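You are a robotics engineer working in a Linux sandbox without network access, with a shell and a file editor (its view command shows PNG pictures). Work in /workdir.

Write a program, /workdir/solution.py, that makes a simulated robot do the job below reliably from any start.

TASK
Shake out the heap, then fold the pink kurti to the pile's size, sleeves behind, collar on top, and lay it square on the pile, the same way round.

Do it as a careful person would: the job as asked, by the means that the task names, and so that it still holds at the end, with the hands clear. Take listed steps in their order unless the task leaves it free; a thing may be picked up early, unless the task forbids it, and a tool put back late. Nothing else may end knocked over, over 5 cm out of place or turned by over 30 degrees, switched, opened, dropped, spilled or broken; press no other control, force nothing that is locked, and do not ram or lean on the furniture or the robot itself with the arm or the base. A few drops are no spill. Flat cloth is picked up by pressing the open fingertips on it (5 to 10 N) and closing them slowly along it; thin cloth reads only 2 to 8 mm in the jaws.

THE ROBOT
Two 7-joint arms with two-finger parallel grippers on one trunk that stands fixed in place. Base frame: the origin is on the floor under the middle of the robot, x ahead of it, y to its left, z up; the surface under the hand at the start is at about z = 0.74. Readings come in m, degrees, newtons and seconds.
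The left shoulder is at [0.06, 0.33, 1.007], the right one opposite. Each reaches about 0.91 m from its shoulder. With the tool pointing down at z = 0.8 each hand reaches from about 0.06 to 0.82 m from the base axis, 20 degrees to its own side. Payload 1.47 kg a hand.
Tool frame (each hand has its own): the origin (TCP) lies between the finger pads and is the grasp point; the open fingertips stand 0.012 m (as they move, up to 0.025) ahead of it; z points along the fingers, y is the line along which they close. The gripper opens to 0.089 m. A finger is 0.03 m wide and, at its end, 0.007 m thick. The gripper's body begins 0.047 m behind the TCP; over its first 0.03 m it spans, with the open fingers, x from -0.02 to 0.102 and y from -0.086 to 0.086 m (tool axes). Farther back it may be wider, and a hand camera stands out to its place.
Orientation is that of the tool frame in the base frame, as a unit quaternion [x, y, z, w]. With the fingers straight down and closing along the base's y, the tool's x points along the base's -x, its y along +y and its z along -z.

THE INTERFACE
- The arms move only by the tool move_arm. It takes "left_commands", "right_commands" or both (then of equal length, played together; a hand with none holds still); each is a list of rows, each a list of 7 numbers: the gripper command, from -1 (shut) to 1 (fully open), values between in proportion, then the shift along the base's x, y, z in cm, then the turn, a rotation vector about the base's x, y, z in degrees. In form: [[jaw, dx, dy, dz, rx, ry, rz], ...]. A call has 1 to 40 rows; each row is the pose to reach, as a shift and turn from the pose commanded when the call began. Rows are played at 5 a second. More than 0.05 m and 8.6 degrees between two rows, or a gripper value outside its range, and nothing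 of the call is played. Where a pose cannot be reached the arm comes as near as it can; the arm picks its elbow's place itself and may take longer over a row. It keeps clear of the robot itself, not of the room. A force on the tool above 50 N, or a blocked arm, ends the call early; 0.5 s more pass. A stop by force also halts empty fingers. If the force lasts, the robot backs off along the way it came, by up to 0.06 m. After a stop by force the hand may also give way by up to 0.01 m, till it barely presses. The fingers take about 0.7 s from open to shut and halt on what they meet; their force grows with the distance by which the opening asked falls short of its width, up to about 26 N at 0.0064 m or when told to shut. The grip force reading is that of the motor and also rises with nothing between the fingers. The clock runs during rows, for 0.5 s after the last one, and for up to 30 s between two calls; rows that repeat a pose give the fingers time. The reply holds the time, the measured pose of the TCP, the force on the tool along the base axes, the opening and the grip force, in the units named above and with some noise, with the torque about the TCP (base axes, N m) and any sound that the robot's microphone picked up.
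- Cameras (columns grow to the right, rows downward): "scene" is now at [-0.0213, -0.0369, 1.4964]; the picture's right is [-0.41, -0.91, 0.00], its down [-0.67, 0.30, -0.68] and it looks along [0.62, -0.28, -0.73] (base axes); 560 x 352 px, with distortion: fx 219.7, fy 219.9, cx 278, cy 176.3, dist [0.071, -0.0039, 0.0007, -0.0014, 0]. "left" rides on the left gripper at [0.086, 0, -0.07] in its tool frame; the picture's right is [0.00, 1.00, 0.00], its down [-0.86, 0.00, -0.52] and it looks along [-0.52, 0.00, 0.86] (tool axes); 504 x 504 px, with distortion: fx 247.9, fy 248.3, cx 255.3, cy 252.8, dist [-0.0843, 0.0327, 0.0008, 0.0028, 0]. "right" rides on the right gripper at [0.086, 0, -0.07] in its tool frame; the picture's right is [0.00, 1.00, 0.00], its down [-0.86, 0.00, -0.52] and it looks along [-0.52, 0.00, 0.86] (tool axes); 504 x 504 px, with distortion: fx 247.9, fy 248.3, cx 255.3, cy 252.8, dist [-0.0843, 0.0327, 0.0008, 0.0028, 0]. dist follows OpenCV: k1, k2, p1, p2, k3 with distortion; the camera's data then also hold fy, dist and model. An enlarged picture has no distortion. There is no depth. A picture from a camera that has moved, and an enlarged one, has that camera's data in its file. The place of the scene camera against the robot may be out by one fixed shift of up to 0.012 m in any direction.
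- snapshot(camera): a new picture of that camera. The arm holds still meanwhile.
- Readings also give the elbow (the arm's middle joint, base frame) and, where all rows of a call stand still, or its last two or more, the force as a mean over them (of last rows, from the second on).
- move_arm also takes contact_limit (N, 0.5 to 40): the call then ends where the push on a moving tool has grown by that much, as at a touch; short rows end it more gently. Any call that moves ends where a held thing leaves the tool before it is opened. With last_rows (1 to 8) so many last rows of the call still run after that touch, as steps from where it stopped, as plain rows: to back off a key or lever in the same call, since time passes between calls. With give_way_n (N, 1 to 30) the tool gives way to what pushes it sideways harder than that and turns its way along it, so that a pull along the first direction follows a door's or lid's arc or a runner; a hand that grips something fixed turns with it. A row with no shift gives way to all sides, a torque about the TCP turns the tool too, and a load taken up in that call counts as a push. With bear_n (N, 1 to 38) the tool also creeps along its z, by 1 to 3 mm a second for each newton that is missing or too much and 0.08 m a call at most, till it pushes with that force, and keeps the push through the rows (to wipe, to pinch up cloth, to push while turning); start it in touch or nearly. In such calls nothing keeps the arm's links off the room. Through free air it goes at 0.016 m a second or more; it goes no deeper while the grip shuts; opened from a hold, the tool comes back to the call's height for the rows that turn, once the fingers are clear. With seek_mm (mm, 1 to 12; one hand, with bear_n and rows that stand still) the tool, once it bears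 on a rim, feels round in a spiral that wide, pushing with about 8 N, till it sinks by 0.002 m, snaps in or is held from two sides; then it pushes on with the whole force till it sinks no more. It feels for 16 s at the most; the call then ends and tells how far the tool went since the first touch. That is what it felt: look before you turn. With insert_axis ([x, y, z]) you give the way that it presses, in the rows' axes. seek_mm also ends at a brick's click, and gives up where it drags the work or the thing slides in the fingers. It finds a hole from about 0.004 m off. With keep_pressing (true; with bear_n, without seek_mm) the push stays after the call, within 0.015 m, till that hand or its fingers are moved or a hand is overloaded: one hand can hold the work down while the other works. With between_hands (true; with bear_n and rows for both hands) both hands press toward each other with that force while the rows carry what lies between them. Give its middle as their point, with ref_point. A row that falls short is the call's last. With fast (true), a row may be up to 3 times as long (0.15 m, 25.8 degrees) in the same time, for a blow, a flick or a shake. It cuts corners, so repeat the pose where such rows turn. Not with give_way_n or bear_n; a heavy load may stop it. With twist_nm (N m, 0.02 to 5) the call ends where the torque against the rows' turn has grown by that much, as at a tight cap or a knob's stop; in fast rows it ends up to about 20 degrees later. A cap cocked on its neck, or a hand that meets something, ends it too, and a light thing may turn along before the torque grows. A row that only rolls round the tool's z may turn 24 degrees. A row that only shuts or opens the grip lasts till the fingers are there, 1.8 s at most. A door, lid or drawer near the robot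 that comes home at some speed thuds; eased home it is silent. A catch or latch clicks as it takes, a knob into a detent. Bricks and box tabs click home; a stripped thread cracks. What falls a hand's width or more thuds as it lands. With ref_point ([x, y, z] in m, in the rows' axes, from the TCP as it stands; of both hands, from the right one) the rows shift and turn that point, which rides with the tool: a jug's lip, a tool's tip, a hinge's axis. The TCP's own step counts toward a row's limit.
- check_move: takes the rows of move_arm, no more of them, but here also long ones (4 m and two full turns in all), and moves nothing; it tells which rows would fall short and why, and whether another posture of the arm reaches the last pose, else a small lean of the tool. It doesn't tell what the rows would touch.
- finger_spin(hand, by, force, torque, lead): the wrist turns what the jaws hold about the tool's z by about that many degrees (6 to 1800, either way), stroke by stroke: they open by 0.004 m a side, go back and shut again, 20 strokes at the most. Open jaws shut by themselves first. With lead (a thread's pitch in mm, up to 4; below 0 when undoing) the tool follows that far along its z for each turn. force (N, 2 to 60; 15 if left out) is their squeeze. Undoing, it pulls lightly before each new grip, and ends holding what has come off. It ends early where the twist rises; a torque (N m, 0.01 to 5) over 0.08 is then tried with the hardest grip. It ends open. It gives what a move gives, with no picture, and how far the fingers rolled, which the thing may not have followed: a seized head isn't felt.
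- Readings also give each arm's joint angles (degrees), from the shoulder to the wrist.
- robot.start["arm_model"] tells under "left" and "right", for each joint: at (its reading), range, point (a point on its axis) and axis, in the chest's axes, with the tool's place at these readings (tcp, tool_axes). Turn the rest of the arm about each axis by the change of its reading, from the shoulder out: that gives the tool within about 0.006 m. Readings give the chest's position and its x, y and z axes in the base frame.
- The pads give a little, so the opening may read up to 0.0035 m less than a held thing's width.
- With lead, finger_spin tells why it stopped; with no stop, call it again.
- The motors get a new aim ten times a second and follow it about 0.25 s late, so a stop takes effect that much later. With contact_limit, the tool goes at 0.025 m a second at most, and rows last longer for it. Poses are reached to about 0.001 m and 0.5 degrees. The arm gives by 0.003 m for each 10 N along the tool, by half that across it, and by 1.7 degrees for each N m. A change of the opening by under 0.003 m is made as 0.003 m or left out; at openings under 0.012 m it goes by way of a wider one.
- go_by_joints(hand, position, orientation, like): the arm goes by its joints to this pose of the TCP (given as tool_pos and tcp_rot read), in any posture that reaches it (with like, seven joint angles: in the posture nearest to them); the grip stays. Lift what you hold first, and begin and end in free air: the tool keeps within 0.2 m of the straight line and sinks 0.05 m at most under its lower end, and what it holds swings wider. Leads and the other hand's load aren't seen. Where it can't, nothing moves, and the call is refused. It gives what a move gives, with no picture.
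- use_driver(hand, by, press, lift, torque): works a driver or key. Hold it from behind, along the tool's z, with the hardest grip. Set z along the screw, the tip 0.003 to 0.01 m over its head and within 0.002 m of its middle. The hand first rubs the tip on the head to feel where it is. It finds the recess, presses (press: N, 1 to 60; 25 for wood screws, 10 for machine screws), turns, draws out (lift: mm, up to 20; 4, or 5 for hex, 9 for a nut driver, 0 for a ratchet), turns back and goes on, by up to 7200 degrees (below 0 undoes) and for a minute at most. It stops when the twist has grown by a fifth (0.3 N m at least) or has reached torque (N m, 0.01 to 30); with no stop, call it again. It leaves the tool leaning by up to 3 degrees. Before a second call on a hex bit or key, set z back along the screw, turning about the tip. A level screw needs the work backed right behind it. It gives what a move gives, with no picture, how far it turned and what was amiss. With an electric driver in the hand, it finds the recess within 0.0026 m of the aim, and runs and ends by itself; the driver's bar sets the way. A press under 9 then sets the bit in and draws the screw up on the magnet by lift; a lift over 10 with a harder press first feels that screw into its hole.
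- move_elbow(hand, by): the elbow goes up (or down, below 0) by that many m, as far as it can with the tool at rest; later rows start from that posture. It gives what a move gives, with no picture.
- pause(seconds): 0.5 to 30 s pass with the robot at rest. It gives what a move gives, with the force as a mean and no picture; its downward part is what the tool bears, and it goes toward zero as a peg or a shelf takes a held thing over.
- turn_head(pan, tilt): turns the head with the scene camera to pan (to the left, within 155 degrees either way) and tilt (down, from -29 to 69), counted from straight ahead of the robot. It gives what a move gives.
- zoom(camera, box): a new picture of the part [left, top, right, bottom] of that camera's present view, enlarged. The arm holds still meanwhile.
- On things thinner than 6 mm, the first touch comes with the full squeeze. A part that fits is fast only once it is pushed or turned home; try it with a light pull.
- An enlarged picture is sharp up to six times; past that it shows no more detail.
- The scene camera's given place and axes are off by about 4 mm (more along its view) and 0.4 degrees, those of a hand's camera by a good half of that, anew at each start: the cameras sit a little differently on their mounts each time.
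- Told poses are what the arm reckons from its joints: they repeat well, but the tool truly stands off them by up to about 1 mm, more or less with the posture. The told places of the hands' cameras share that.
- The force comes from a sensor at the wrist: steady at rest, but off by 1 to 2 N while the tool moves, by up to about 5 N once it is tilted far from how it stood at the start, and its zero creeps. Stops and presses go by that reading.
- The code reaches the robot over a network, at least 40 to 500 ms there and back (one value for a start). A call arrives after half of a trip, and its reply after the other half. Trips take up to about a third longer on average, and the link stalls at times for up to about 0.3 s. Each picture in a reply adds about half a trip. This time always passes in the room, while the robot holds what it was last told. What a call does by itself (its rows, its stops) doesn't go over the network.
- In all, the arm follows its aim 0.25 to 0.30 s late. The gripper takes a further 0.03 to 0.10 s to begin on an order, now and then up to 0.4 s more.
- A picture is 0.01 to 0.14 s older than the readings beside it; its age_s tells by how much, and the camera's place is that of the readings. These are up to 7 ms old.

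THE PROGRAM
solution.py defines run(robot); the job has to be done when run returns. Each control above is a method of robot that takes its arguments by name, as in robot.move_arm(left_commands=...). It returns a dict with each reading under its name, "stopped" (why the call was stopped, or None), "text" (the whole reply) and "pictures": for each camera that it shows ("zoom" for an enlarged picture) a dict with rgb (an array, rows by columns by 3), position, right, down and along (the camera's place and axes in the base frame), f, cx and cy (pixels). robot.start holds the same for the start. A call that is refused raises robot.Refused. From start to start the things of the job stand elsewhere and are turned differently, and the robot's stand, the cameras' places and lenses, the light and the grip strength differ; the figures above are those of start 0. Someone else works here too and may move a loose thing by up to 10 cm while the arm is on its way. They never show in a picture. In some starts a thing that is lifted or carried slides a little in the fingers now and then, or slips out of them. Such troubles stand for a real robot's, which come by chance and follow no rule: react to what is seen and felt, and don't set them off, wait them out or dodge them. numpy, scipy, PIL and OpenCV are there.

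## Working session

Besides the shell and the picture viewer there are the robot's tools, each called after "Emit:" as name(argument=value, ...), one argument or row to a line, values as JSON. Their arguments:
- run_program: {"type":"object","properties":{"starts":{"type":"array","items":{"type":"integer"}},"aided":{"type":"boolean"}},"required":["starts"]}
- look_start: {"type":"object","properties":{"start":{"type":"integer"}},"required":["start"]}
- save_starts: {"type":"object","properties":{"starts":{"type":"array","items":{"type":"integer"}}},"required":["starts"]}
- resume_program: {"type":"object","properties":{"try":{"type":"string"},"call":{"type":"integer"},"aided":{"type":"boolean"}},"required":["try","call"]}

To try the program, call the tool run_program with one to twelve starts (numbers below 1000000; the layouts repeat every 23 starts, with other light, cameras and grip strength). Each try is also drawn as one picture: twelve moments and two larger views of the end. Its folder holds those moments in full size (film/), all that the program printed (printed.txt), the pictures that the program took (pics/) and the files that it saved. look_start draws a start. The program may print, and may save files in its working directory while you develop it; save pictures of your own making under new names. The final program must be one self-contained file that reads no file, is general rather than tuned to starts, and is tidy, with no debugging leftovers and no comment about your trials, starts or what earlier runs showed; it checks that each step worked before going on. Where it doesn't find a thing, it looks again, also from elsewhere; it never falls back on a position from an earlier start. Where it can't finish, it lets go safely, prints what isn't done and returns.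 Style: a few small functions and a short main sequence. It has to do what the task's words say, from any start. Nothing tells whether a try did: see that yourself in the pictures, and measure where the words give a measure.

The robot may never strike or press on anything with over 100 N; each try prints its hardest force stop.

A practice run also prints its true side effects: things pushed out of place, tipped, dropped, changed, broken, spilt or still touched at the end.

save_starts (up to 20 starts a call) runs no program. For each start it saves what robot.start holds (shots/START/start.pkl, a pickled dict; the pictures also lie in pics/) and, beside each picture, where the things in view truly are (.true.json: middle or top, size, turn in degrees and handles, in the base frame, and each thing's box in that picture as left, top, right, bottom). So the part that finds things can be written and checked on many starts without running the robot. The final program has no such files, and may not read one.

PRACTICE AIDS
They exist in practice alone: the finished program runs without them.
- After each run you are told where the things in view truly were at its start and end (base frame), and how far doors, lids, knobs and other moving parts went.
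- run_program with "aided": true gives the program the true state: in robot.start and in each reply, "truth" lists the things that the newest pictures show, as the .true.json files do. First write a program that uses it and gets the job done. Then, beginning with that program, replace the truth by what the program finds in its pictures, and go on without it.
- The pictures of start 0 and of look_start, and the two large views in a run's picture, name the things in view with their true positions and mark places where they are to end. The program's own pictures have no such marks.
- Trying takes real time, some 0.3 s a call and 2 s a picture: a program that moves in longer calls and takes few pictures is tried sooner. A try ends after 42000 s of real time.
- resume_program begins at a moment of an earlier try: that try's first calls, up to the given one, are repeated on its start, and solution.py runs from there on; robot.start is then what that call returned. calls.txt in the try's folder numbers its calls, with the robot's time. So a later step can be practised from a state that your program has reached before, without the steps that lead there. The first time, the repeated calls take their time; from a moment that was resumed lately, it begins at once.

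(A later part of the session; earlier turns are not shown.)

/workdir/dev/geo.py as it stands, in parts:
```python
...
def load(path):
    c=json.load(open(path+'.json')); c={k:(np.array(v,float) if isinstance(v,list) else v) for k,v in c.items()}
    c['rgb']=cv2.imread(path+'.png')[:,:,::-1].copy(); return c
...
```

View /workdir/viz/a.png

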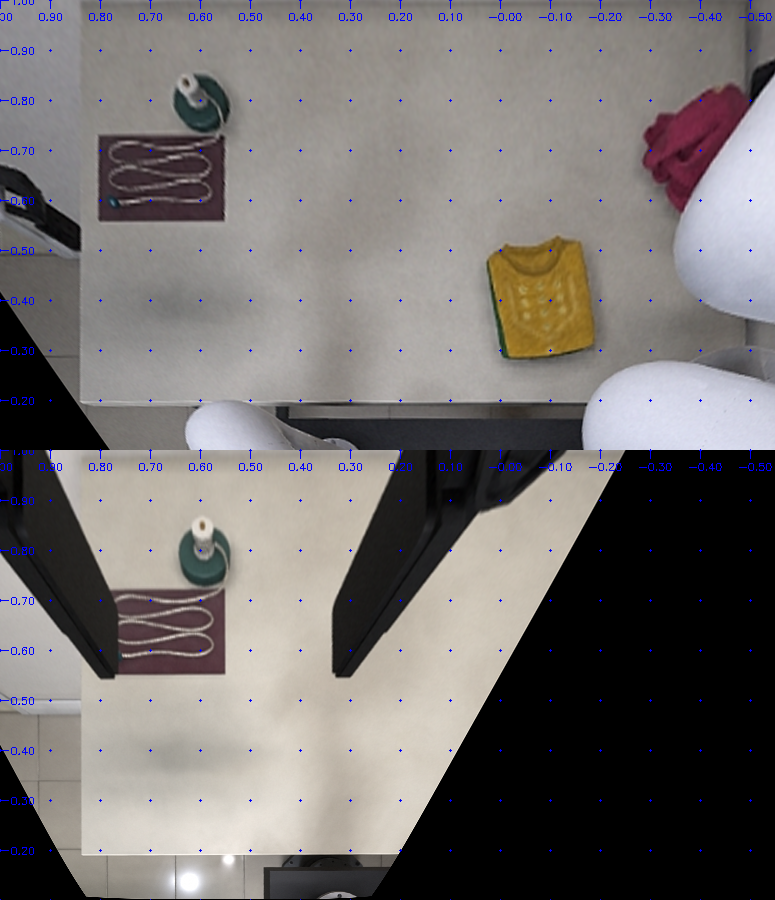

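View /workdir/viz/b.png

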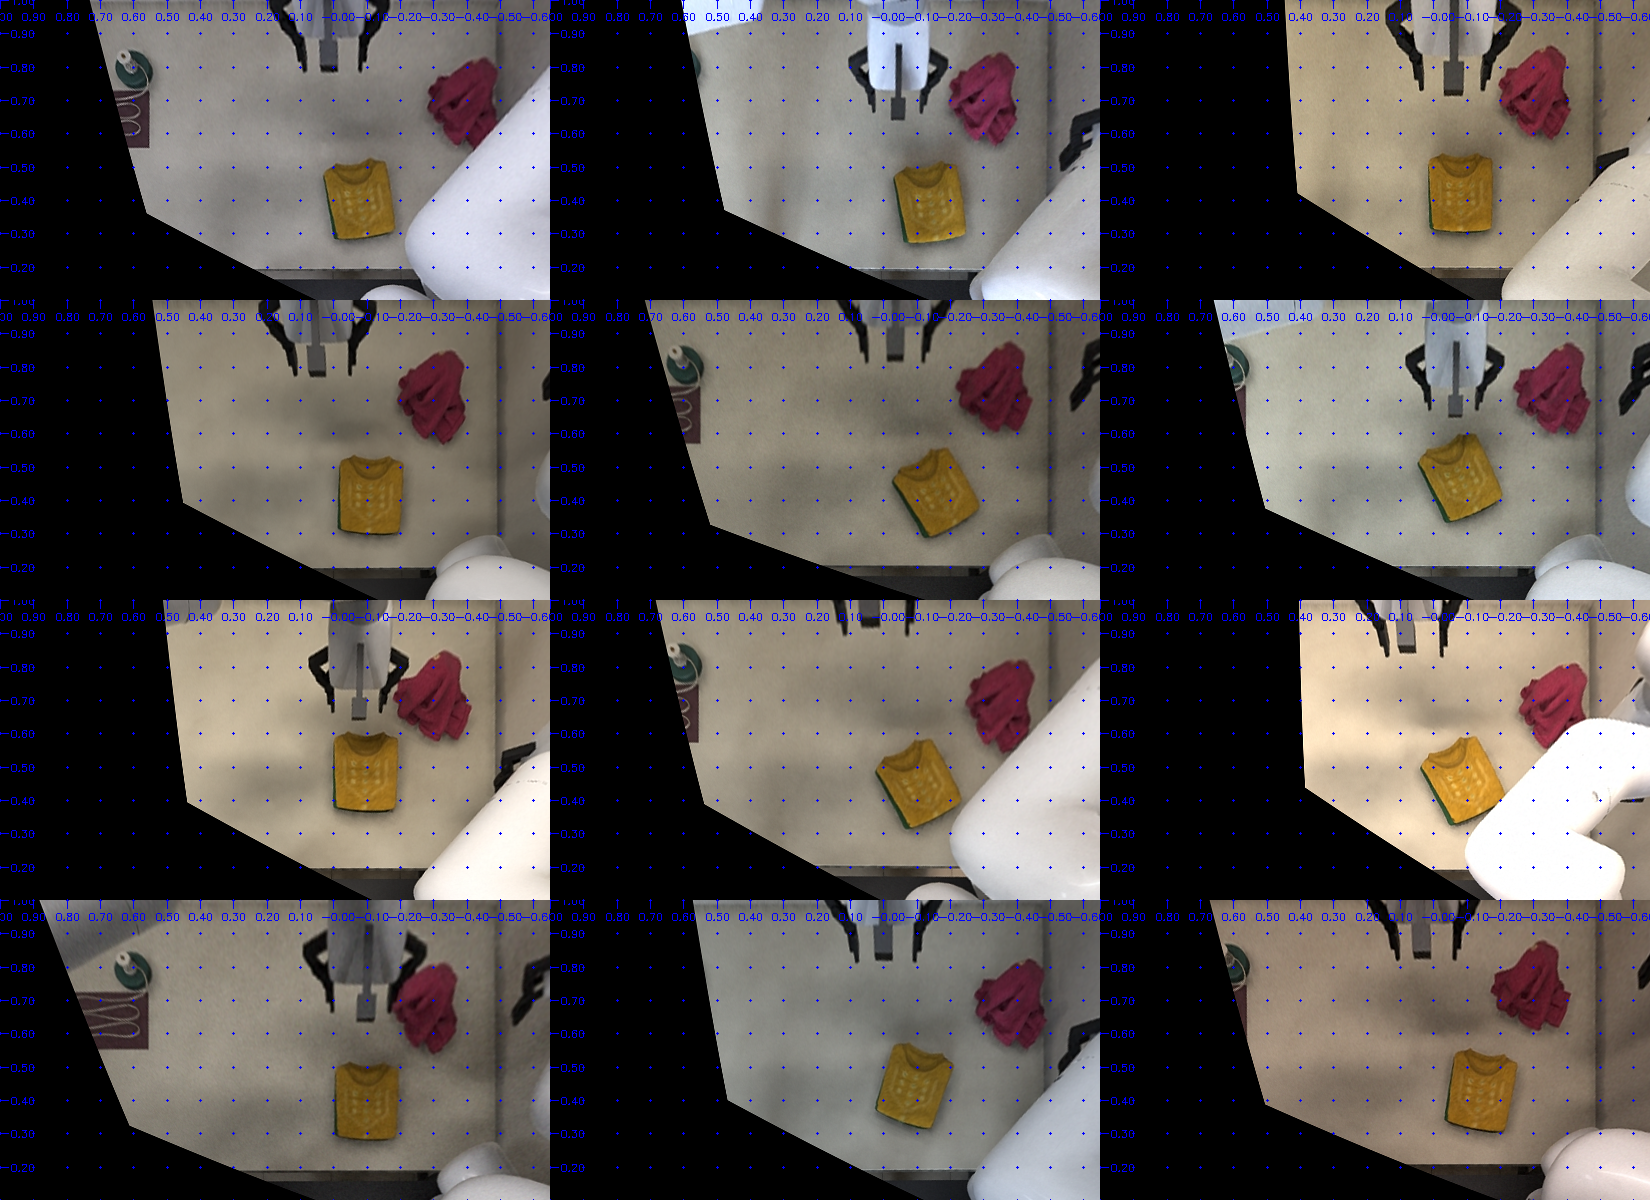

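```bash
cd /workdir; cat > dev/kin.py <<'EOF'
import numpy as np, pickle
from scipy.spatial.transform import Rotation as Rot
from scipy.optimize import least_squares
M=pickle.load(open('/workdir/shots/0/start.pkl','rb'))['arm_model']
CH=np.array([0,0,1.007])
def rod(a,t):
    K=np.array([[0,-a[2],a[1]],[a[2],0,-a[0]],[-a[1],a[0],0]]); return np.eye(3)+np.sin(t)*K+(1-np.cos(t))*K@K
def fk(h,q,full=False):
    m=M[h]; R=np.eye(3); t=np.zeros(3); pts=[];axs=[]
    for i in range(7):
        a=np.array(m['axis'][i]);a=a/np.linalg.norm(a); p=np.array(m['point'][i])
        pts.append(R@p+t+CH); axs.append(R@a)
        r=rod(a,np.radians(q[i]-m['at'][i])); t=t+R@(p-r@p); R=R@r
    P=R@np.array(m['tcp'])+t+CH; T=R@np.array(m['tool_axes']).T
    return (P,T,np.array(pts),np.array(axs)) if full else (P,T)
def ik(h,P,T,q0,iters=60):
    q=np.array(q0,float); rg=np.array(M[h]['range'])
    for _ in range(iters):
        p,R,pts,axs=fk(h,q,True)
        e=np.r_[P-p,0.3*Rot.from_matrix(T@R.T).as_rotvec()]
        if np.linalg.norm(e)<5e-4: break
        J=np.vstack([np.cross(axs,p-pts).T,0.3*axs.T])
        dq=np.degrees(J.T@np.linalg.solve(J@J.T+1e-3*np.eye(6),e))
        dq*=min(1,15/np.abs(dq).max())
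        q=np.clip(q+dq,rg[:,0],rg[:,1])
    return q,np.linalg.norm(e)
def down(yaw=0): return Rot.from_euler('z',yaw,degrees=True)*Rot.from_quat([0,1,0,0])
if __name__=='__main__':
    print(fk('right',[-131.5,-50.5,63.3,39.0,79.2,134.9,84.9])[0])
    for z in (0.755,0.9,1.05,1.2,1.35,1.45):
        out=[]
        for tilt in (0,15,30,45,60,90):
            q=[0,0,0,60,0,60,0]; best=0
            for r in np.arange(0.35,1.0,0.01):
                T=(Rot.from_euler('y',-tilt,degrees=True)*down(0)).as_matrix()
                q2,e=ik('right',np.array([0.06+r,-0.33,z]),T,q)
                if e<2e-3: best=r;q=q2
            out.append(round(best,2))
        print(z,out)
    for h in ('left','right'):
        print(h,fk(h,[0,0,0,60,0,60,0],True))
EOF
python3 dev/kin.py
```

```text
[ 0.54844728 -0.15281221  1.219658  ]
0.755 [np.float64(0.72), np.float64(0.78), np.float64(0.83), np.float64(0.86), np.float64(0.87), np.float64(0.8)]
0.9 [np.float64(0.4), np.float64(0.77), np.float64(0.83), np.float64(0.87), np.float64(0.89), np.float64(0.88)]
1.05 [np.float64(0.42), np.float64(0.49), np.float64(0.55), np.float64(0.85), np.float64(0.89), np.float64(0.89)]
1.2 [np.float64(0.39), np.float64(0.47), np.float64(0.54), np.float64(0.6), np.float64(0.84), np.float64(0.88)]
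1.35 [0, 0, np.float64(0.46), np.float64(0.54), np.float64(0.61), np.float64(0.83)]
1.45 [0, 0, 0, np.float64(0.45), np.float64(0.55), np.float64(0.78)]
left (array([0.62208279, 0.32998774, 1.48071877]), array([[ 5.00059341e-01,  1.34904678e-04,  8.65993617e-01],
       [-1.12690639e-05, -1.00000424e+00,  1.57062635e-04],
       [ 8.65997664e-01, -9.03229414e-05, -5.00058007e-01]]), array([[0.06      , 0.33      , 1.007     ],
       [0.06      , 0.33      , 1.007     ],
       [0.05996987, 0.33002295, 1.29997948],
       [0.11248615, 0.33001651, 1.29998875],
       [0.3703039 , 0.33003101, 1.53841227],
       [0.3703039 , 0.33003101, 1.53841227],
       [0.49238441, 0.33001911, 1.5556749 ]]), array([[ 0.00000000e+00,  0.00000000e+00, -1.00000000e+00],
       [-2.46259550e-07,  1.00000000e+00,  0.00000000e+00],
       [ 5.64084001e-05, -3.29108314e-05, -9.99999998e-01],
       [-6.66634047e-05,  9.99999997e-01, -4.83849171e-05],
       [-8.66006353e-01, -1.17135910e-04, -5.00032982e-01],
       [-1.54478518e-04,  9.99999986e-01,  5.78837185e-05],
       [-8.65992327e-01, -1.57062401e-04,  5.00057262e-01]]))
right (array([ 0.62208936, -0.32998909,  1.48055323]), array([[ 5.00139574e-01, -4.48130554e-06,  8.65945189e-01],
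       [ 2.51459104e-05, -1.00000032e+00, -1.94174284e-05],
       [ 8.65944955e-01,  3.11650257e-05, -5.00139801e-01]]), array([[ 0.06      , -0.33      ,  1.007     ],
       [ 0.06      , -0.33      ,  1.007     ],
       [ 0.06000379, -0.329999  ,  1.29997135],
       [ 0.11252969, -0.33000289,  1.29995691],
       [ 0.3704181 , -0.32997537,  1.53829958],
       [ 0.3704181 , -0.32997537,  1.53829958],
       [ 0.49240827, -0.32996634,  1.555539  ]]), array([[ 0.00000000e+00,  0.00000000e+00,  1.00000000e+00],
       [-2.53135317e-05,  1.00000000e+00,  0.00000000e+00],
       [ 1.26848233e-04, -1.24970565e-05,  9.99999992e-01],
       [-6.53025876e-05,  9.99999997e-01, -4.89369495e-05],
       [ 8.66081124e-01,  1.11962702e-04,  4.99903465e-01],
       [-6.52883695e-05,  9.99999992e-01, -1.04755137e-04],
       [ 8.65944803e-01, -1.94174198e-05, -5.00139578e-01]]))
```

```bash
cd /workdir; python3 - <<'EOF'
import sys; sys.path.insert(0,'dev')
from kin import *
print('tilt',(0,15,30,45,60,90))
for z in (0.755,0.8,0.9,1.05,1.15,1.2,1.25,1.35,1.45):
    out=[]
    for tilt in (0,15,30,45,60,90):
        q=[0,0,0,60,0,60,0]; best=0; lo=None
        for r in np.arange(0.15,1.0,0.01):
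            T=(Rot.from_euler('y',-tilt,degrees=True)*down(180)).as_matrix()
            q2,e=ik('right',np.array([0.06+r,-0.33,z]),T,q)
            if e<2e-3:
                best=r;q=q2
                if lo is None: lo=r
        out.append('%.2f-%.2f'%(lo or 0,best))
    print(z,out)
EOF
```

```text
tilt (0, 15, 30, 45, 60, 90)
0.755 ['0.21-0.72', '0.27-0.78', '0.30-0.83', '0.28-0.86', '0.39-0.87', '0.15-0.28']
0.8 ['0.21-0.72', '0.27-0.78', '0.32-0.83', '0.33-0.87', '0.36-0.88', '0.15-0.28']
0.9 ['0.15-0.71', '0.21-0.77', '0.31-0.83', '0.37-0.87', '0.38-0.90', '0.54-0.87']
1.05 ['0.15-0.65', '0.15-0.73', '0.15-0.80', '0.20-0.85', '0.34-0.89', '0.38-0.89']
1.15 ['0.15-0.59', '0.15-0.67', '0.15-0.75', '0.15-0.82', '0.18-0.87', '0.37-0.89']
1.2 ['0.15-0.55', '0.15-0.64', '0.15-0.72', '0.15-0.79', '0.15-0.85', '0.32-0.88']
1.25 ['0.15-0.50', '0.15-0.59', '0.15-0.68', '0.15-0.76', '0.15-0.82', '0.21-0.87']
1.35 ['0.15-0.35', '0.15-0.46', '0.15-0.58', '0.15-0.68', '0.15-0.76', '0.15-0.84']
1.45 ['0.00-0.00', '0.00-0.00', '0.15-0.39', '0.15-0.55', '0.15-0.66', '0.15-0.78']
```

```bash
cd /workdir; cat > dev/lib1.py <<'EOF'
import numpy as np, cv2, time, pickle
from scipy.spatial.transform import Rotation as Rot, Slerp
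HANDS=('left','right')
def down(yaw=0): return Rot.from_euler('z',yaw,degrees=True)*Rot.from_quat([0,1,0,0])
def tool(cam, toward=0, lean=0):
    """camera side toward azimuth cam; fingers lean toward azimuth 'toward'."""
    a=np.radians(toward)
    return Rot.from_rotvec(np.radians(lean)*np.array([np.sin(a),-np.cos(a),0]))*down(cam-180)
def jaw(w): return float(np.clip(2*w/0.089-1,-1,1))
def ahead(w): return 0.012+np.sqrt(0.055**2-(w/2-0.009)**2)-0.042
T0=time.time()
class Arms:
    def __init__(s, robot):
        s.r=robot; s.last=robot.start; s.pos={}; s.rot={}
        s.sync()
        s.w={h:(robot.start[h+'_opening'] if robot.start[h+'_grip_force']<5 else 0.0) for h in HANDS}
    def sync(s):
        for h in HANDS:
            s.pos[h]=np.array(s.last[h+'_tool_pos'],float); s.rot[h]=Rot.from_quat(s.last[h+'_tcp_rot'])
    def log(s,tag=''):
        r=s.last
        print(f"[{tag}] t={r['t']} real={time.time()-T0:.0f} stop={r['stopped']}")
        for h in HANDS: print('    ',h,r[h+'_tool_pos'],'F',r[h+'_contact_force'],'w',r[h+'_opening'],r[h+'_grip_force'],'q',r[h+'_joint angles'])
        for l in r['text'].split('\n'):
            if not l.startswith(('t:','left_','right_','chest','head','left joints','right joints')): print('   !!',l)
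    def rows(s,paths,**kw):
        """paths: hand -> list of (pos, rot, width)"""
        n=len(next(iter(paths.values())))
        for a in range(0,n,40):
            cmd={h+'_commands':[[jaw(w),*((np.array(p)-s.pos[h])*100),*(r*s.rot[h].inv()).as_rotvec(degrees=True)] for p,r,w in path[a:a+40]] for h,path in paths.items()}
            s.last=s.r.move_arm(**cmd,**kw)
            for h,path in paths.items():
                p,s.rot[h],s.w[h]=path[a:a+40][-1]; s.pos[h]=np.array(p,float)
            if s.last['stopped'] or 'bear_n' in kw or 'out of reach' in s.last['text']: s.sync()
            if s.last['stopped']: break
        return s.last
    def plan(s,legs,step=0.045,turn=8.0):
        hands=[h for h in HANDS if any(h in l for l in legs)]
        cur={h:(s.pos[h],s.rot[h],s.w[h]) for h in hands}; paths={h:[] for h in hands}
        for leg in legs:
            goal={h:tuple(c if g is None else g for g,c in zip(leg.get(h,(None,)*3),cur[h])) for h in hands}
            n=leg.get('n',1)
            for h in hands:
                n=max(n,int(np.ceil(np.linalg.norm(np.array(goal[h][0])-cur[h][0])/leg.get('step',step))),int(np.ceil(np.degrees((goal[h][1]*cur[h][1].inv()).magnitude())/turn)))
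            for h in hands:
                p0,r0,w0=cur[h]; p1,r1,w1=goal[h]; rv=(r1*r0.inv()).as_rotvec()
                paths[h]+=[(p0+(np.array(p1)-p0)*k/n,Rot.from_rotvec(rv*k/n)*r0,w0+(w1-w0)*k/n) for k in range(1,n+1)]
                cur[h]=(np.array(p1,float),r1,w1)
        return paths
    def go(s,*legs,tag='',**kw):
        f=kw.get('fast')
        r=s.rows(s.plan(legs,0.14 if f else 0.045,24 if f else 8.0),**kw); s.log(tag); return r
def truth(r,name='pink kurti'):
    for t in r.get('truth',[]):
        if t['name']==name: return t
def V(*a): return np.array(a,float)
def az(d): return np.degrees(np.arctan2(d[1],d[0]))
def unit(a): return V(np.cos(np.radians(a)),np.sin(np.radians(a)),0)
EOF
cat dev/lib1.py > solution.py; cat >> solution.py <<'EOF'
def run(robot):
    A=Arms(robot); k=truth(robot.start)
    mode=int(abs(robot.start['left_tool_pos'][1]*1e4)+0.5)
    print(mode)
    s=V(*k['own_corners'][2]); c=V(*k['centre']); d=(c-s); d[2]=0; d/=np.linalg.norm(d)
    g=s+0.02*d; g[2]=0.74
    robot.turn_head(pan=0,tilt=40)
    R=tool(110)
    A.go(dict(left=(V(0.35,0.45,1.0),tool(-150),None),right=(g+V(0,0,0.16),R,0.05)),tag='over')
    robot.snapshot(camera='right')
    A.go(dict(right=(g+V(0,0,0.055),R,None)),tag='near')
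    A.go(dict(right=(g+V(0,0,0.015),R,None)),contact_limit=5,tag='touch')
    A.go(dict(right=(None,None,0),n=4),bear_n=7,tag='pinch')
    R2=tool(60,60,75)
    A.go(dict(right=(g+V(-0.05,0.05,0.3),None,None)),dict(right=(V(0.45,0.15,1.38),R2,None)),fast=True,tag='lift')
    r=robot.zoom(camera='scene',box=[100,0,380,280]); print(truth(r))
    p=A.pos['right']
    A.go(*[dict(right=(p+V(0,0,dz),None,None)) for dz in (-0.14,-0.14,0,0,-0.14,-0.14,0,0,0)],fast=True,tag='shake')
    r=robot.zoom(camera='scene',box=[100,0,380,280]); print(truth(r))
    robot.snapshot(camera='scene')
EOF
```

```text
(no output)
```

Emit:
run_program(
  starts=[1,3,4],
  aided=true,
)

```text
start 1: the program ran to its end; ended at 12 s after 11 calls; force stops 0; side effects: none; picture: runs/006_start1/film.png
truly, at the start (base frame, m): pink kurti middle [0.675, -0.288, 0.772], its own corners (two of the hem, then the upper outer ends) [[0.676, -0.208, 0.741], [0.679, -0.281, 0.741], [0.573, -0.33, 0.741], [0.756, -0.238, 0.741]], the middle of its top edge [0.646, -0.37, 0.745], 21% lying open; folded yellow kurti middle [0.378, -0.136, 0.771], turned -80.0 degrees; folded green kurti middle [0.39, -0.124, 0.75], turned -83.0 degrees
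truly, at the end (base frame, m): pink kurti middle [0.675, -0.288, 0.772], its own corners (two of the hem, then the upper outer ends) [[0.676, -0.208, 0.741], [0.679, -0.281, 0.741], [0.573, -0.33, 0.741], [0.756, -0.238, 0.741]], the middle of its top edge [0.646, -0.37, 0.745], 21% lying open; folded yellow kurti middle [0.378, -0.136, 0.771], turned -80.0 degrees; folded green kurti middle [0.39, -0.124, 0.75], turned -83.0 degrees

     right [0.5067, -0.3349, 0.9447] F [0.2, -0.2, -0.1] w 0.0496 0.0 q [-128.4, -110.5, 45.4, 115.9, 91.9, 138.1, 175.4]
   !! right hand out of reach, approached as far as the arm can: row 1 (row 1: joint 7 at its end (1 is at the shoulder); short by 0.041 m and 5.0 degrees)
[touch] t=7.1 real=5 stop=None
     left [0.3781, 0.3279, 0.9952] F [-0.1, 0.0, 0.4] w 0.0888 0.1 q [14.3, -31.8, -11.7, 140.7, -6.3, 70.7, -151.2]
     right [0.5064, -0.3336, 0.9432] F [0.1, -0.1, -0.1] w 0.0496 0.1 q [-127.4, -110.0, 46.4, 116.2, 91.5, 137.2, 175.6]
   !! right hand out of reach, approached as far as the arm can: row 1 (row 1: joint 7 at its end (1 is at the shoulder); short by 0.04 m and 4.0 degrees)
[pinch] t=9.4 real=6 stop=None
     left [0.378, 0.3279, 0.9952] F [-0.3, 0.0, 0.2] w 0.0888 0.0 q [14.3, -31.8, -11.7, 140.7, -6.3, 70.7, -151.2]
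     right [0.5058, -0.334, 0.9351] F [0.2, 0.0, 0.1] w 0.0 20.2 q [-126.8, -110.8, 47.3, 116.6, 91.7, 136.9, 175.2]
[lift] t=10.3 real=7 stop=None
     left [0.378, 0.3279, 0.9952] F [0.0, 0.1, 0.0] w 0.0888 0.0 q [14.3, -31.8, -11.7, 140.7, -6.3, 70.7, -151.2]
     right [0.5058, -0.3339, 0.9352] F [-0.1, 0.0, -0.1] w 0.0 19.8 q [-123.8, -107.5, 50.6, 116.6, 88.9, 132.9, 175.2]
   !! right hand out of reach, approached as far as the arm can: row 1 (row 1: joint 7 at its end (1 is at the shoulder); short by 0.128 m and 0.0 degrees)
{'name': 'pink kurti', 'centre': [0.675, -0.288, 0.772], 'corners': [[0.554, -0.327, 0.748], [0.624, -0.383, 0.742], [0.779, -0.224, 0.743], [0.733, -0.19, 0.744]], 'top_z': 0.851, 'own_corners': [[0.676, -0.208, 0.741], [0.679, -0.281, 0.741], [0.573, -0.33, 0.741], [0.756, -0.238, 0.741]], 'lies_open': 0.21, 'neck': [0.646, -0.37, 0.745]}
[shake] t=11.6 real=8 stop=None
     left [0.378, 0.3279, 0.9952] F [0.2, -0.1, 0.1] w 0.0888 0.1 q [14.3, -31.8, -11.7, 140.7, -6.3, 70.7, -151.2]
     right [0.5059, -0.3329, 0.9282] F [-0.2, 0.0, -0.1] w 0.0 20.4 q [-122.3, -107.2, 52.4, 117.3, 88.7, 131.2, 175.6]
   !! right hand out of reach, approached as far as the arm can: row 1 (row 1: joint 7 at its end (1 is at the shoulder); short by 0.133 m and 0.0 degrees)
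{'name': 'pink kurti', 'centre': [0.675, -0.288, 0.772], 'corners': [[0.554, -0.327, 0.748], [0.624, -0.383, 0.742], [0.779, -0.224, 0.743], [0.733, -0.19, 0.744]], 'top_z': 0.851, 'own_corners': [[0.676, -0.208, 0.741], [0.679, -0.281, 0.741], [0.573, -0.33, 0.741], [0.756, -0.238, 0.741]], 'lies_open': 0.21, 'neck': [0.646, -0.37, 0.745]}

start 3: the program ran to its end; ended at 14 s after 11 calls; force stops 0; side effects: none; picture: runs/006_start3/film.png
truly, at the start (base frame, m): pink kurti middle [0.674, -0.287, 0.772], its own corners (two of the hem, then the upper outer ends) [[0.678, -0.207, 0.741], [0.678, -0.28, 0.741], [0.571, -0.325, 0.741], [0.756, -0.24, 0.741]], the middle of its top edge [0.642, -0.368, 0.745], 21% lying open; folded yellow kurti middle [0.398, -0.107, 0.771], turned -93.0 degrees; folded green kurti middle [0.408, -0.106, 0.75], turned -95.0 degrees
truly, at the end (base frame, m): pink kurti middle [0.674, -0.287, 0.772], its own corners (two of the hem, then the upper outer ends) [[0.678, -0.207, 0.741], [0.678, -0.28, 0.741], [0.571, -0.325, 0.741], [0.756, -0.24, 0.741]], the middle of its top edge [0.642, -0.368, 0.745], 21% lying open; folded yellow kurti middle [0.398, -0.107, 0.771], turned -93.0 degrees; folded green kurti middle [0.408, -0.106, 0.75], turned -95.0 degrees
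.3, -154.8]
     right [0.5229, -0.3396, 0.9612] F [-0.3, 0.1, 0.3] w 0.05 0.1 q [-128.0, -103.9, 48.1, 111.3, 89.3, 133.7, 175.3]
   !! right hand out of reach, approached as far as the arm can: row 1 (row 1: joint 7 at its end (1 is at the shoulder); short by 0.036 m and 4.0 degrees)
[touch] t=7.8 real=5 stop=None
     left [0.3807, 0.3277, 1.0143] F [-0.1, 0.1, -0.1] w 0.0888 0.1 q [7.1, -31.1, -5.4, 137.7, -3.0, 73.3, -154.8]
     right [0.5229, -0.3396, 0.9612] F [-0.2, 0.0, 0.4] w 0.05 0.1 q [-128.0, -103.9, 48.1, 111.3, 89.3, 133.7, 175.3]
   !! right hand out of reach, approached as far as the arm can: row 1 (row 1: joint 7 at its end (1 is at the shoulder); short by 0.044 m and 4.0 degrees)
[pinch] t=10.3 real=7 stop=None
     left [0.3808, 0.3277, 1.0143] F [-0.2, 0.2, -0.1] w 0.0888 0.0 q [7.1, -31.1, -5.4, 137.7, -3.0, 73.3, -154.8]
     right [0.5229, -0.339, 0.9512] F [0.0, 0.0, 0.4] w 0.0 16.4 q [-127.3, -104.8, 49.3, 111.9, 89.7, 133.2, 175.4]
[lift] t=11.3 real=7 stop=None
     left [0.3807, 0.3277, 1.0143] F [-0.2, 0.2, 0.1] w 0.0888 0.0 q [7.1, -31.1, -5.4, 137.7, -3.0, 73.3, -154.8]
     right [0.5228, -0.3394, 0.9513] F [0.0, 0.1, 0.2] w 0.0 16.0 q [-126.0, -103.3, 50.7, 112.0, 88.3, 131.4, 175.5]
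   !! right hand out of reach, approached as far as the arm can: row 1 (row 1: joint 7 at its end (1 is at the shoulder); short by 0.116 m and 0.0 degrees)
{'name': 'pink kurti', 'centre': [0.674, -0.287, 0.772], 'corners': [[0.552, -0.322, 0.748], [0.62, -0.381, 0.742], [0.78, -0.227, 0.743], [0.735, -0.191, 0.744]], 'top_z': 0.851, 'own_corners': [[0.678, -0.207, 0.741], [0.678, -0.28, 0.741], [0.571, -0.325, 0.741], [0.756, -0.24, 0.741]], 'lies_open': 0.21, 'neck': [0.642, -0.368, 0.745]}
[shake] t=12.8 real=9 stop=None
     left [0.3808, 0.3276, 1.0143] F [-0.2, 0.2, 0.2] w 0.0888 0.1 q [7.1, -31.1, -5.4, 137.6, -3.0, 73.3, -154.8]
     right [0.5209, -0.3399, 0.9263] F [-0.3, 0.0, 0.3] w 0.0 16.2 q [-121.0, -101.5, 57.1, 114.5, 86.5, 125.1, 175.3]
   !! right hand out of reach, approached as far as the arm can: row 1 (row 1: joint 7 at its end (1 is at the shoulder); short by 0.115 m and 1.0 degrees)
{'name': 'pink kurti', 'centre': [0.674, -0.287, 0.772], 'corners': [[0.552, -0.322, 0.748], [0.62, -0.381, 0.742], [0.78, -0.227, 0.743], [0.735, -0.191, 0.744]], 'top_z': 0.851, 'own_corners': [[0.678, -0.207, 0.741], [0.678, -0.28, 0.741], [0.571, -0.325, 0.741], [0.756, -0.24, 0.741]], 'lies_open': 0.21, 'neck': [0.642, -0.368, 0.745]}

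start 4: the program ran to its end; ended at 11 s after 11 calls; force stops 0; side effects: none; picture: runs/006_start4/film.png
truly, at the start (base frame, m): pink kurti middle [0.69, -0.316, 0.772], its own corners (two of the hem, then the upper outer ends) [[0.668, -0.239, 0.741], [0.692, -0.308, 0.741], [0.604, -0.385, 0.741], [0.753, -0.245, 0.741]], the middle of its top edge [0.686, -0.403, 0.745], 20% lying open; folded yellow kurti middle [0.4, -0.147, 0.771], turned -59.0 degrees; folded green kurti middle [0.406, -0.142, 0.75], turned -62.0 degrees
truly, at the end (base frame, m): pink kurti middle [0.69, -0.316, 0.772], its own corners (two of the hem, then the upper outer ends) [[0.668, -0.239, 0.741], [0.692, -0.308, 0.741], [0.604, -0.385, 0.741], [0.753, -0.245, 0.741]], the middle of its top edge [0.686, -0.403, 0.745], 20% lying open; folded yellow kurti middle [0.4, -0.147, 0.771], turned -59.0 degrees; folded green kurti middle [0.406, -0.142, 0.75], turned -62.0 degrees
]
     right [0.55, -0.3736, 0.9479] F [-0.1, 0.0, 0.0] w 0.05 0.1 q [-132.6, -101.9, 51.8, 106.5, 91.7, 129.9, 175.4]
   !! right hand out of reach, approached as far as the arm can: row 1 (row 1: joint 7 at its end (1 is at the shoulder); short by 0.042 m and 5.0 degrees)
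[touch] t=6.7 real=5 stop=None
     left [0.3788, 0.3304, 1.0183] F [0.0, -0.1, 0.4] w 0.0888 0.1 q [15.5, -32.2, -12.5, 137.2, -6.7, 74.6, -151.0]
     right [0.5498, -0.3725, 0.9458] F [-0.1, 0.0, 0.1] w 0.05 0.1 q [-132.3, -102.1, 52.0, 106.7, 91.8, 129.7, 175.5]
   !! right hand out of reach, approached as far as the arm can: row 1 (row 1: joint 7 at its end (1 is at the shoulder); short by 0.039 m and 4.0 degrees)
[pinch] t=8.9 real=6 stop=None
     left [0.3788, 0.3304, 1.0183] F [-0.2, 0.0, 0.3] w 0.0888 0.0 q [15.5, -32.2, -12.5, 137.2, -6.7, 74.6, -151.0]
     right [0.5499, -0.3727, 0.9385] F [0.1, -0.1, 0.1] w 0.0 21.7 q [-131.8, -102.8, 52.8, 107.5, 92.3, 129.2, 175.6]
[lift] t=9.8 real=7 stop=None
     left [0.3787, 0.3305, 1.0183] F [0.0, -0.3, 0.4] w 0.0888 0.2 q [15.5, -32.2, -12.5, 137.2, -6.8, 74.6, -151.0]
     right [0.5498, -0.3686, 0.9481] F [0.1, 0.1, -0.1] w 0.0 21.0 q [-133.4, -103.6, 49.9, 106.2, 93.0, 131.9, 175.3]
   !! right hand out of reach, approached as far as the arm can: row 1 (row 1: joint 7 at its end (1 is at the shoulder); short by 0.104 m and 1.0 degrees)
{'name': 'pink kurti', 'centre': [0.69, -0.316, 0.772], 'corners': [[0.585, -0.388, 0.748], [0.668, -0.422, 0.742], [0.771, -0.225, 0.743], [0.717, -0.206, 0.744]], 'top_z': 0.851, 'own_corners': [[0.668, -0.239, 0.741], [0.692, -0.308, 0.741], [0.604, -0.385, 0.741], [0.753, -0.245, 0.741]], 'lies_open': 0.2, 'neck': [0.686, -0.403, 0.745]}
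[shake] t=10.9 real=8 stop=None
     left [0.3789, 0.3304, 1.0183] F [-0.1, -0.2, 0.2] w 0.0888 0.0 q [15.5, -32.2, -12.5, 137.1, -6.7, 74.6, -151.0]
     right [0.5491, -0.3671, 0.9234] F [0.1, 0.1, -0.1] w 0.0 21.8 q [-129.2, -102.9, 55.6, 108.5, 91.6, 126.8, 175.2]
   !! right hand out of reach, approached as far as the arm can: row 1 (row 1: joint 7 at its end (1 is at the shoulder); short by 0.115 m and 0.0 degrees)
{'name': 'pink kurti', 'centre': [0.69, -0.316, 0.772], 'corners': [[0.585, -0.388, 0.748], [0.668, -0.422, 0.742], [0.771, -0.225, 0.743], [0.717, -0.206, 0.744]], 'top_z': 0.851, 'own_corners': [[0.668, -0.239, 0.741], [0.692, -0.308, 0.741], [0.604, -0.385, 0.741], [0.753, -0.245, 0.741]], 'lies_open': 0.2, 'neck': [0.686, -0.403, 0.745]}
```

```bash
cd /workdir; ls runs; for d in runs/00[678]*; do echo $d; cat $d/printed.txt | cut -c1-500; ls -la --time-style=full-iso $d | head -8; done
```

```text
003_start1
004_start0
005_start0
006_start1
006_start3
006_start4
runs/006_start1
374
[over] t=4.3 real=3 stop=None
     left [0.3778, 0.3283, 0.9952] F [0.0, 0.0, 0.3] w 0.0888 0.1 q [14.3, -31.8, -11.8, 140.8, -6.3, 70.7, -151.3]
     right [0.5066, -0.3342, 0.9478] F [0.0, 0.1, -0.2] w 0.0596 0.1 q [-126.5, -108.2, 47.2, 115.6, 89.8, 135.8, 175.4]
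   !! right hand out of reach, approached as far as the arm can: row 9 (row 9: joint 7 at its end (1 is at the shoulder); short by 0.01 m and 2.0 degrees)
[near] t=6.1 real=4 stop=None
     left [0.378, 0.328, 0.9952] F [-0.1, 0.0, 0.2] w 0.0888 0.2 q [14.3, -31.8, -11.7, 140.7, -6.3, 70.7, -151.2]
     right [0.5067, -0.3349, 0.9447] F [0.2, -0.2, -0.1] w 0.0496 0.0 q [-128.4, -110.5, 45.4, 115.9, 91.9, 138.1, 175.4]
   !! right hand out of reach, approached as far as the arm can: row 1 (row 1: joint 7 at its end (1 is at the shoulder); short by 0.041 m and 5.0 degrees)
[touch] t=7.1 real=5 stop=None
     left [0.3781, 0.3279, 0.9952] F [-0.1, 0.0, 0.4] w 0.0888 0.1 q [14.3, -31.8, -11.7, 140.7, -6.3, 70.7, -151.2]
     right [0.5064, -0.3336, 0.9432] F [0.1, -0.1, -0.1] w 0.0496 0.1 q [-127.4, -110.0, 46.4, 116.2, 91.5, 137.2, 175.6]
   !! right hand out of reach, approached as far as the arm can: row 1 (row 1: joint 7 at its end (1 is at the shoulder); short by 0.04 m and 4.0 degrees)
[pinch] t=9.4 real=6 stop=None
     left [0.378, 0.3279, 0.9952] F [-0.3, 0.0, 0.2] w 0.0888 0.0 q [14.3, -31.8, -11.7, 140.7, -6.3, 70.7, -151.2]
     right [0.5058, -0.334, 0.9351] F [0.2, 0.0, 0.1] w 0.0 20.2 q [-126.8, -110.8, 47.3, 116.6, 91.7, 136.9, 175.2]
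[lift] t=10.3 real=7 stop=None
     left [0.378, 0.3279, 0.9952] F [0.0, 0.1, 0.0] w 0.0888 0.0 q [14.3, -31.8, -11.7, 140.7, -6.3, 70.7, -151.2]
     right [0.5058, -0.3339, 0.9352] F [-0.1, 0.0, -0.1] w 0.0 19.8 q [-123.8, -107.5, 50.6, 116.6, 88.9, 132.9, 175.2]
   !! right hand out of reach, approached as far as the arm can: row 1 (row 1: joint 7 at its end (1 is at the shoulder); short by 0.128 m and 0.0 degrees)
{'name': 'pink kurti', 'centre': [0.675, -0.288, 0.772], 'corners': [[0.554, -0.327, 0.748], [0.624, -0.383, 0.742], [0.779, -0.224, 0.743], [0.733, -0.19, 0.744]], 'top_z': 0.851, 'own_corners': [[0.676, -0.208, 0.741], [0.679, -0.281, 0.741], [0.573, -0.33, 0.741], [0.756, -0.238, 0.741]], 'lies_open': 0.21, 'neck': [0.646, -0.37, 0.745]}
[shake] t=11.6 real=8 stop=None
     left [0.378, 0.3279, 0.9952] F [0.2, -0.1, 0.1] w 0.0888 0.1 q [14.3, -31.8, -11.7, 140.7, -6.3, 70.7, -151.2]
     right [0.5059, -0.3329, 0.9282] F [-0.2, 0.0, -0.1] w 0.0 20.4 q [-122.3, -107.2, 52.4, 117.3, 88.7, 131.2, 175.6]
   !! right hand out of reach, approached as far as the arm can: row 1 (row 1: joint 7 at its end (1 is at the shoulder); short by 0.133 m and 0.0 degrees)
{'name': 'pink kurti', 'centre': [0.675, -0.288, 0.772], 'corners': [[0.554, -0.327, 0.748], [0.624, -0.383, 0.742], [0.779, -0.224, 0.743], [0.733, -0.19, 0.744]], 'top_z': 0.851, 'own_corners': [[0.676, -0.208, 0.741], [0.679, -0.281, 0.741], [0.573, -0.33, 0.741], [0.756, -0.238, 0.741]], 'lies_open': 0.21, 'neck': [0.646, -0.37, 0.745]}
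total 928
drwxr-xr-x 4 agent agent   4096 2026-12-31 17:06:47.104728871 +0000 .
drwxr-xr-x 8 agent agent   4096 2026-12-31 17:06:33.152728283 +0000 ..
-rw-r--r-- 1 agent agent    187 1970-01-01 00:00:00.000000000 +0000 calls.txt
drwxr-xr-x 2 agent agent   4096 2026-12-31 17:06:47.100728871 +0000 film
-rw-r--r-- 1 agent agent 916403 1970-01-01 00:00:00.000000000 +0000 film.png
drwxr-xr-x 2 agent agent   4096 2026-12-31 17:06:42.799027310 +0000 pics
-rw-r--r-- 1 agent agent   3070 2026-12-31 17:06:42.332728670 +0000 printed.txt
runs/006_start3
37
[over] t=4.7 real=3 stop=None
     left [0.3808, 0.3276, 1.0143] F [-0.1, 0.1, 0.0] w 0.0888 0.1 q [7.1, -31.1, -5.4, 137.6, -3.0, 73.3, -154.8]
     right [0.5229, -0.3396, 0.9611] F [-0.1, -0.1, 0.4] w 0.0608 0.0 q [-128.0, -103.9, 48.1, 111.3, 89.3, 133.7, 175.3]
   !! right hand out of reach, approached as far as the arm can: row 8 (row 8: joint 7 at its end (1 is at the shoulder); short by 0.006 m and 1.0 degrees)
[near] t=6.9 real=4 stop=None
     left [0.3807, 0.3277, 1.0143] F [-0.1, 0.1, -0.1] w 0.0888 0.1 q [7.1, -31.1, -5.4, 137.7, -3.0, 73.3, -154.8]
     right [0.5229, -0.3396, 0.9612] F [-0.3, 0.1, 0.3] w 0.05 0.1 q [-128.0, -103.9, 48.1, 111.3, 89.3, 133.7, 175.3]
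   !! right hand out of reach, approached as far as the arm can: row 1 (row 1: joint 7 at its end (1 is at the shoulder); short by 0.036 m and 4.0 degrees)
[touch] t=7.8 real=5 stop=None
     left [0.3807, 0.3277, 1.0143] F [-0.1, 0.1, -0.1] w 0.0888 0.1 q [7.1, -31.1, -5.4, 137.7, -3.0, 73.3, -154.8]
     right [0.5229, -0.3396, 0.9612] F [-0.2, 0.0, 0.4] w 0.05 0.1 q [-128.0, -103.9, 48.1, 111.3, 89.3, 133.7, 175.3]
   !! right hand out of reach, approached as far as the arm can: row 1 (row 1: joint 7 at its end (1 is at the shoulder); short by 0.044 m and 4.0 degrees)
[pinch] t=10.3 real=7 stop=None
     left [0.3808, 0.3277, 1.0143] F [-0.2, 0.2, -0.1] w 0.0888 0.0 q [7.1, -31.1, -5.4, 137.7, -3.0, 73.3, -154.8]
     right [0.5229, -0.339, 0.9512] F [0.0, 0.0, 0.4] w 0.0 16.4 q [-127.3, -104.8, 49.3, 111.9, 89.7, 133.2, 175.4]
[lift] t=11.3 real=7 stop=None
     left [0.3807, 0.3277, 1.0143] F [-0.2, 0.2, 0.1] w 0.0888 0.0 q [7.1, -31.1, -5.4, 137.7, -3.0, 73.3, -154.8]
     right [0.5228, -0.3394, 0.9513] F [0.0, 0.1, 0.2] w 0.0 16.0 q [-126.0, -103.3, 50.7, 112.0, 88.3, 131.4, 175.5]
   !! right hand out of reach, approached as far as the arm can: row 1 (row 1: joint 7 at its end (1 is at the shoulder); short by 0.116 m and 0.0 degrees)
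{'name': 'pink kurti', 'centre': [0.674, -0.287, 0.772], 'corners': [[0.552, -0.322, 0.748], [0.62, -0.381, 0.742], [0.78, -0.227, 0.743], [0.735, -0.191, 0.744]], 'top_z': 0.851, 'own_corners': [[0.678, -0.207, 0.741], [0.678, -0.28, 0.741], [0.571, -0.325, 0.741], [0.756, -0.24, 0.741]], 'lies_open': 0.21, 'neck': [0.642, -0.368, 0.745]}
[shake] t=12.8 real=9 stop=None
     left [0.3808, 0.3276, 1.0143] F [-0.2, 0.2, 0.2] w 0.0888 0.1 q [7.1, -31.1, -5.4, 137.6, -3.0, 73.3, -154.8]
     right [0.5209, -0.3399, 0.9263] F [-0.3, 0.0, 0.3] w 0.0 16.2 q [-121.0, -101.5, 57.1, 114.5, 86.5, 125.1, 175.3]
   !! right hand out of reach, approached as far as the arm can: row 1 (row 1: joint 7 at its end (1 is at the shoulder); short by 0.115 m and 1.0 degrees)
{'name': 'pink kurti', 'centre': [0.674, -0.287, 0.772], 'corners': [[0.552, -0.322, 0.748], [0.62, -0.381, 0.742], [0.78, -0.227, 0.743], [0.735, -0.191, 0.744]], 'top_z': 0.851, 'own_corners': [[0.678, -0.207, 0.741], [0.678, -0.28, 0.741], [0.571, -0.325, 0.741], [0.756, -0.24, 0.741]], 'lies_open': 0.21, 'neck': [0.642, -0.368, 0.745]}
total 856
drwxr-xr-x 4 agent agent   4096 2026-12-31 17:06:48.128728915 +0000 .
drwxr-xr-x 8 agent agent   4096 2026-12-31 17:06:33.152728283 +0000 ..
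-rw-r--r-- 1 agent agent    188 1970-01-01 00:00:00.000000000 +0000 calls.txt
drwxr-xr-x 2 agent agent   4096 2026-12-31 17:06:48.124728914 +0000 film
-rw-r--r-- 1 agent agent 842049 1970-01-01 00:00:00.000000000 +0000 film.png
drwxr-xr-x 2 agent agent   4096 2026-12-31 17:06:43.793765922 +0000 pics
-rw-r--r-- 1 agent agent   3060 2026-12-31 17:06:43.168728705 +0000 printed.txt
runs/006_start4
271
[over] t=4.5 real=3 stop=None
     left [0.379, 0.3304, 1.0184] F [0.1, 0.2, 0.6] w 0.0888 0.0 q [15.5, -32.2, -12.5, 137.1, -6.8, 74.6, -151.0]
     right [0.5501, -0.3735, 0.9478] F [-0.1, 0.0, -0.1] w 0.0599 0.0 q [-132.6, -101.9, 51.8, 106.5, 91.7, 129.9, 175.4]
   !! right hand out of reach, approached as far as the arm can: row 9 (row 9: joint 7 at its end (1 is at the shoulder); short by 0.011 m and 3.0 degrees)
[near] t=5.9 real=4 stop=None
     left [0.3788, 0.3304, 1.0183] F [0.0, -0.1, 0.3] w 0.0888 0.1 q [15.5, -32.2, -12.5, 137.2, -6.7, 74.6, -151.0]
     right [0.55, -0.3736, 0.9479] F [-0.1, 0.0, 0.0] w 0.05 0.1 q [-132.6, -101.9, 51.8, 106.5, 91.7, 129.9, 175.4]
   !! right hand out of reach, approached as far as the arm can: row 1 (row 1: joint 7 at its end (1 is at the shoulder); short by 0.042 m and 5.0 degrees)
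[touch] t=6.7 real=5 stop=None
     left [0.3788, 0.3304, 1.0183] F [0.0, -0.1, 0.4] w 0.0888 0.1 q [15.5, -32.2, -12.5, 137.2, -6.7, 74.6, -151.0]
     right [0.5498, -0.3725, 0.9458] F [-0.1, 0.0, 0.1] w 0.05 0.1 q [-132.3, -102.1, 52.0, 106.7, 91.8, 129.7, 175.5]
   !! right hand out of reach, approached as far as the arm can: row 1 (row 1: joint 7 at its end (1 is at the shoulder); short by 0.039 m and 4.0 degrees)
[pinch] t=8.9 real=6 stop=None
     left [0.3788, 0.3304, 1.0183] F [-0.2, 0.0, 0.3] w 0.0888 0.0 q [15.5, -32.2, -12.5, 137.2, -6.7, 74.6, -151.0]
     right [0.5499, -0.3727, 0.9385] F [0.1, -0.1, 0.1] w 0.0 21.7 q [-131.8, -102.8, 52.8, 107.5, 92.3, 129.2, 175.6]
[lift] t=9.8 real=7 stop=None
     left [0.3787, 0.3305, 1.0183] F [0.0, -0.3, 0.4] w 0.0888 0.2 q [15.5, -32.2, -12.5, 137.2, -6.8, 74.6, -151.0]
     right [0.5498, -0.3686, 0.9481] F [0.1, 0.1, -0.1] w 0.0 21.0 q [-133.4, -103.6, 49.9, 106.2, 93.0, 131.9, 175.3]
   !! right hand out of reach, approached as far as the arm can: row 1 (row 1: joint 7 at its end (1 is at the shoulder); short by 0.104 m and 1.0 degrees)
{'name': 'pink kurti', 'centre': [0.69, -0.316, 0.772], 'corners': [[0.585, -0.388, 0.748], [0.668, -0.422, 0.742], [0.771, -0.225, 0.743], [0.717, -0.206, 0.744]], 'top_z': 0.851, 'own_corners': [[0.668, -0.239, 0.741], [0.692, -0.308, 0.741], [0.604, -0.385, 0.741], [0.753, -0.245, 0.741]], 'lies_open': 0.2, 'neck': [0.686, -0.403, 0.745]}
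[shake] t=10.9 real=8 stop=None
     left [0.3789, 0.3304, 1.0183] F [-0.1, -0.2, 0.2] w 0.0888 0.0 q [15.5, -32.2, -12.5, 137.1, -6.7, 74.6, -151.0]
     right [0.5491, -0.3671, 0.9234] F [0.1, 0.1, -0.1] w 0.0 21.8 q [-129.2, -102.9, 55.6, 108.5, 91.6, 126.8, 175.2]
   !! right hand out of reach, approached as far as the arm can: row 1 (row 1: joint 7 at its end (1 is at the shoulder); short by 0.115 m and 0.0 degrees)
{'name': 'pink kurti', 'centre': [0.69, -0.316, 0.772], 'corners': [[0.585, -0.388, 0.748], [0.668, -0.422, 0.742], [0.771, -0.225, 0.743], [0.717, -0.206, 0.744]], 'top_z': 0.851, 'own_corners': [[0.668, -0.239, 0.741], [0.692, -0.308, 0.741], [0.604, -0.385, 0.741], [0.753, -0.245, 0.741]], 'lies_open': 0.2, 'neck': [0.686, -0.403, 0.745]}
total 876
drwxr-xr-x 4 agent agent   4096 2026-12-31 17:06:46.356728840 +0000 .
drwxr-xr-x 8 agent agent   4096 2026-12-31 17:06:33.152728283 +0000 ..
-rw-r--r-- 1 agent agent    185 1970-01-01 00:00:00.000000000 +0000 calls.txt
drwxr-xr-x 2 agent agent   4096 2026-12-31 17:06:46.352728840 +0000 film
-rw-r--r-- 1 agent agent 860800 1970-01-01 00:00:00.000000000 +0000 film.png
drwxr-xr-x 2 agent agent   4096 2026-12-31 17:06:42.031158841 +0000 pics
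-rw-r--r-- 1 agent agent   3072 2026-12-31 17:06:41.664728642 +0000 printed.txt
```

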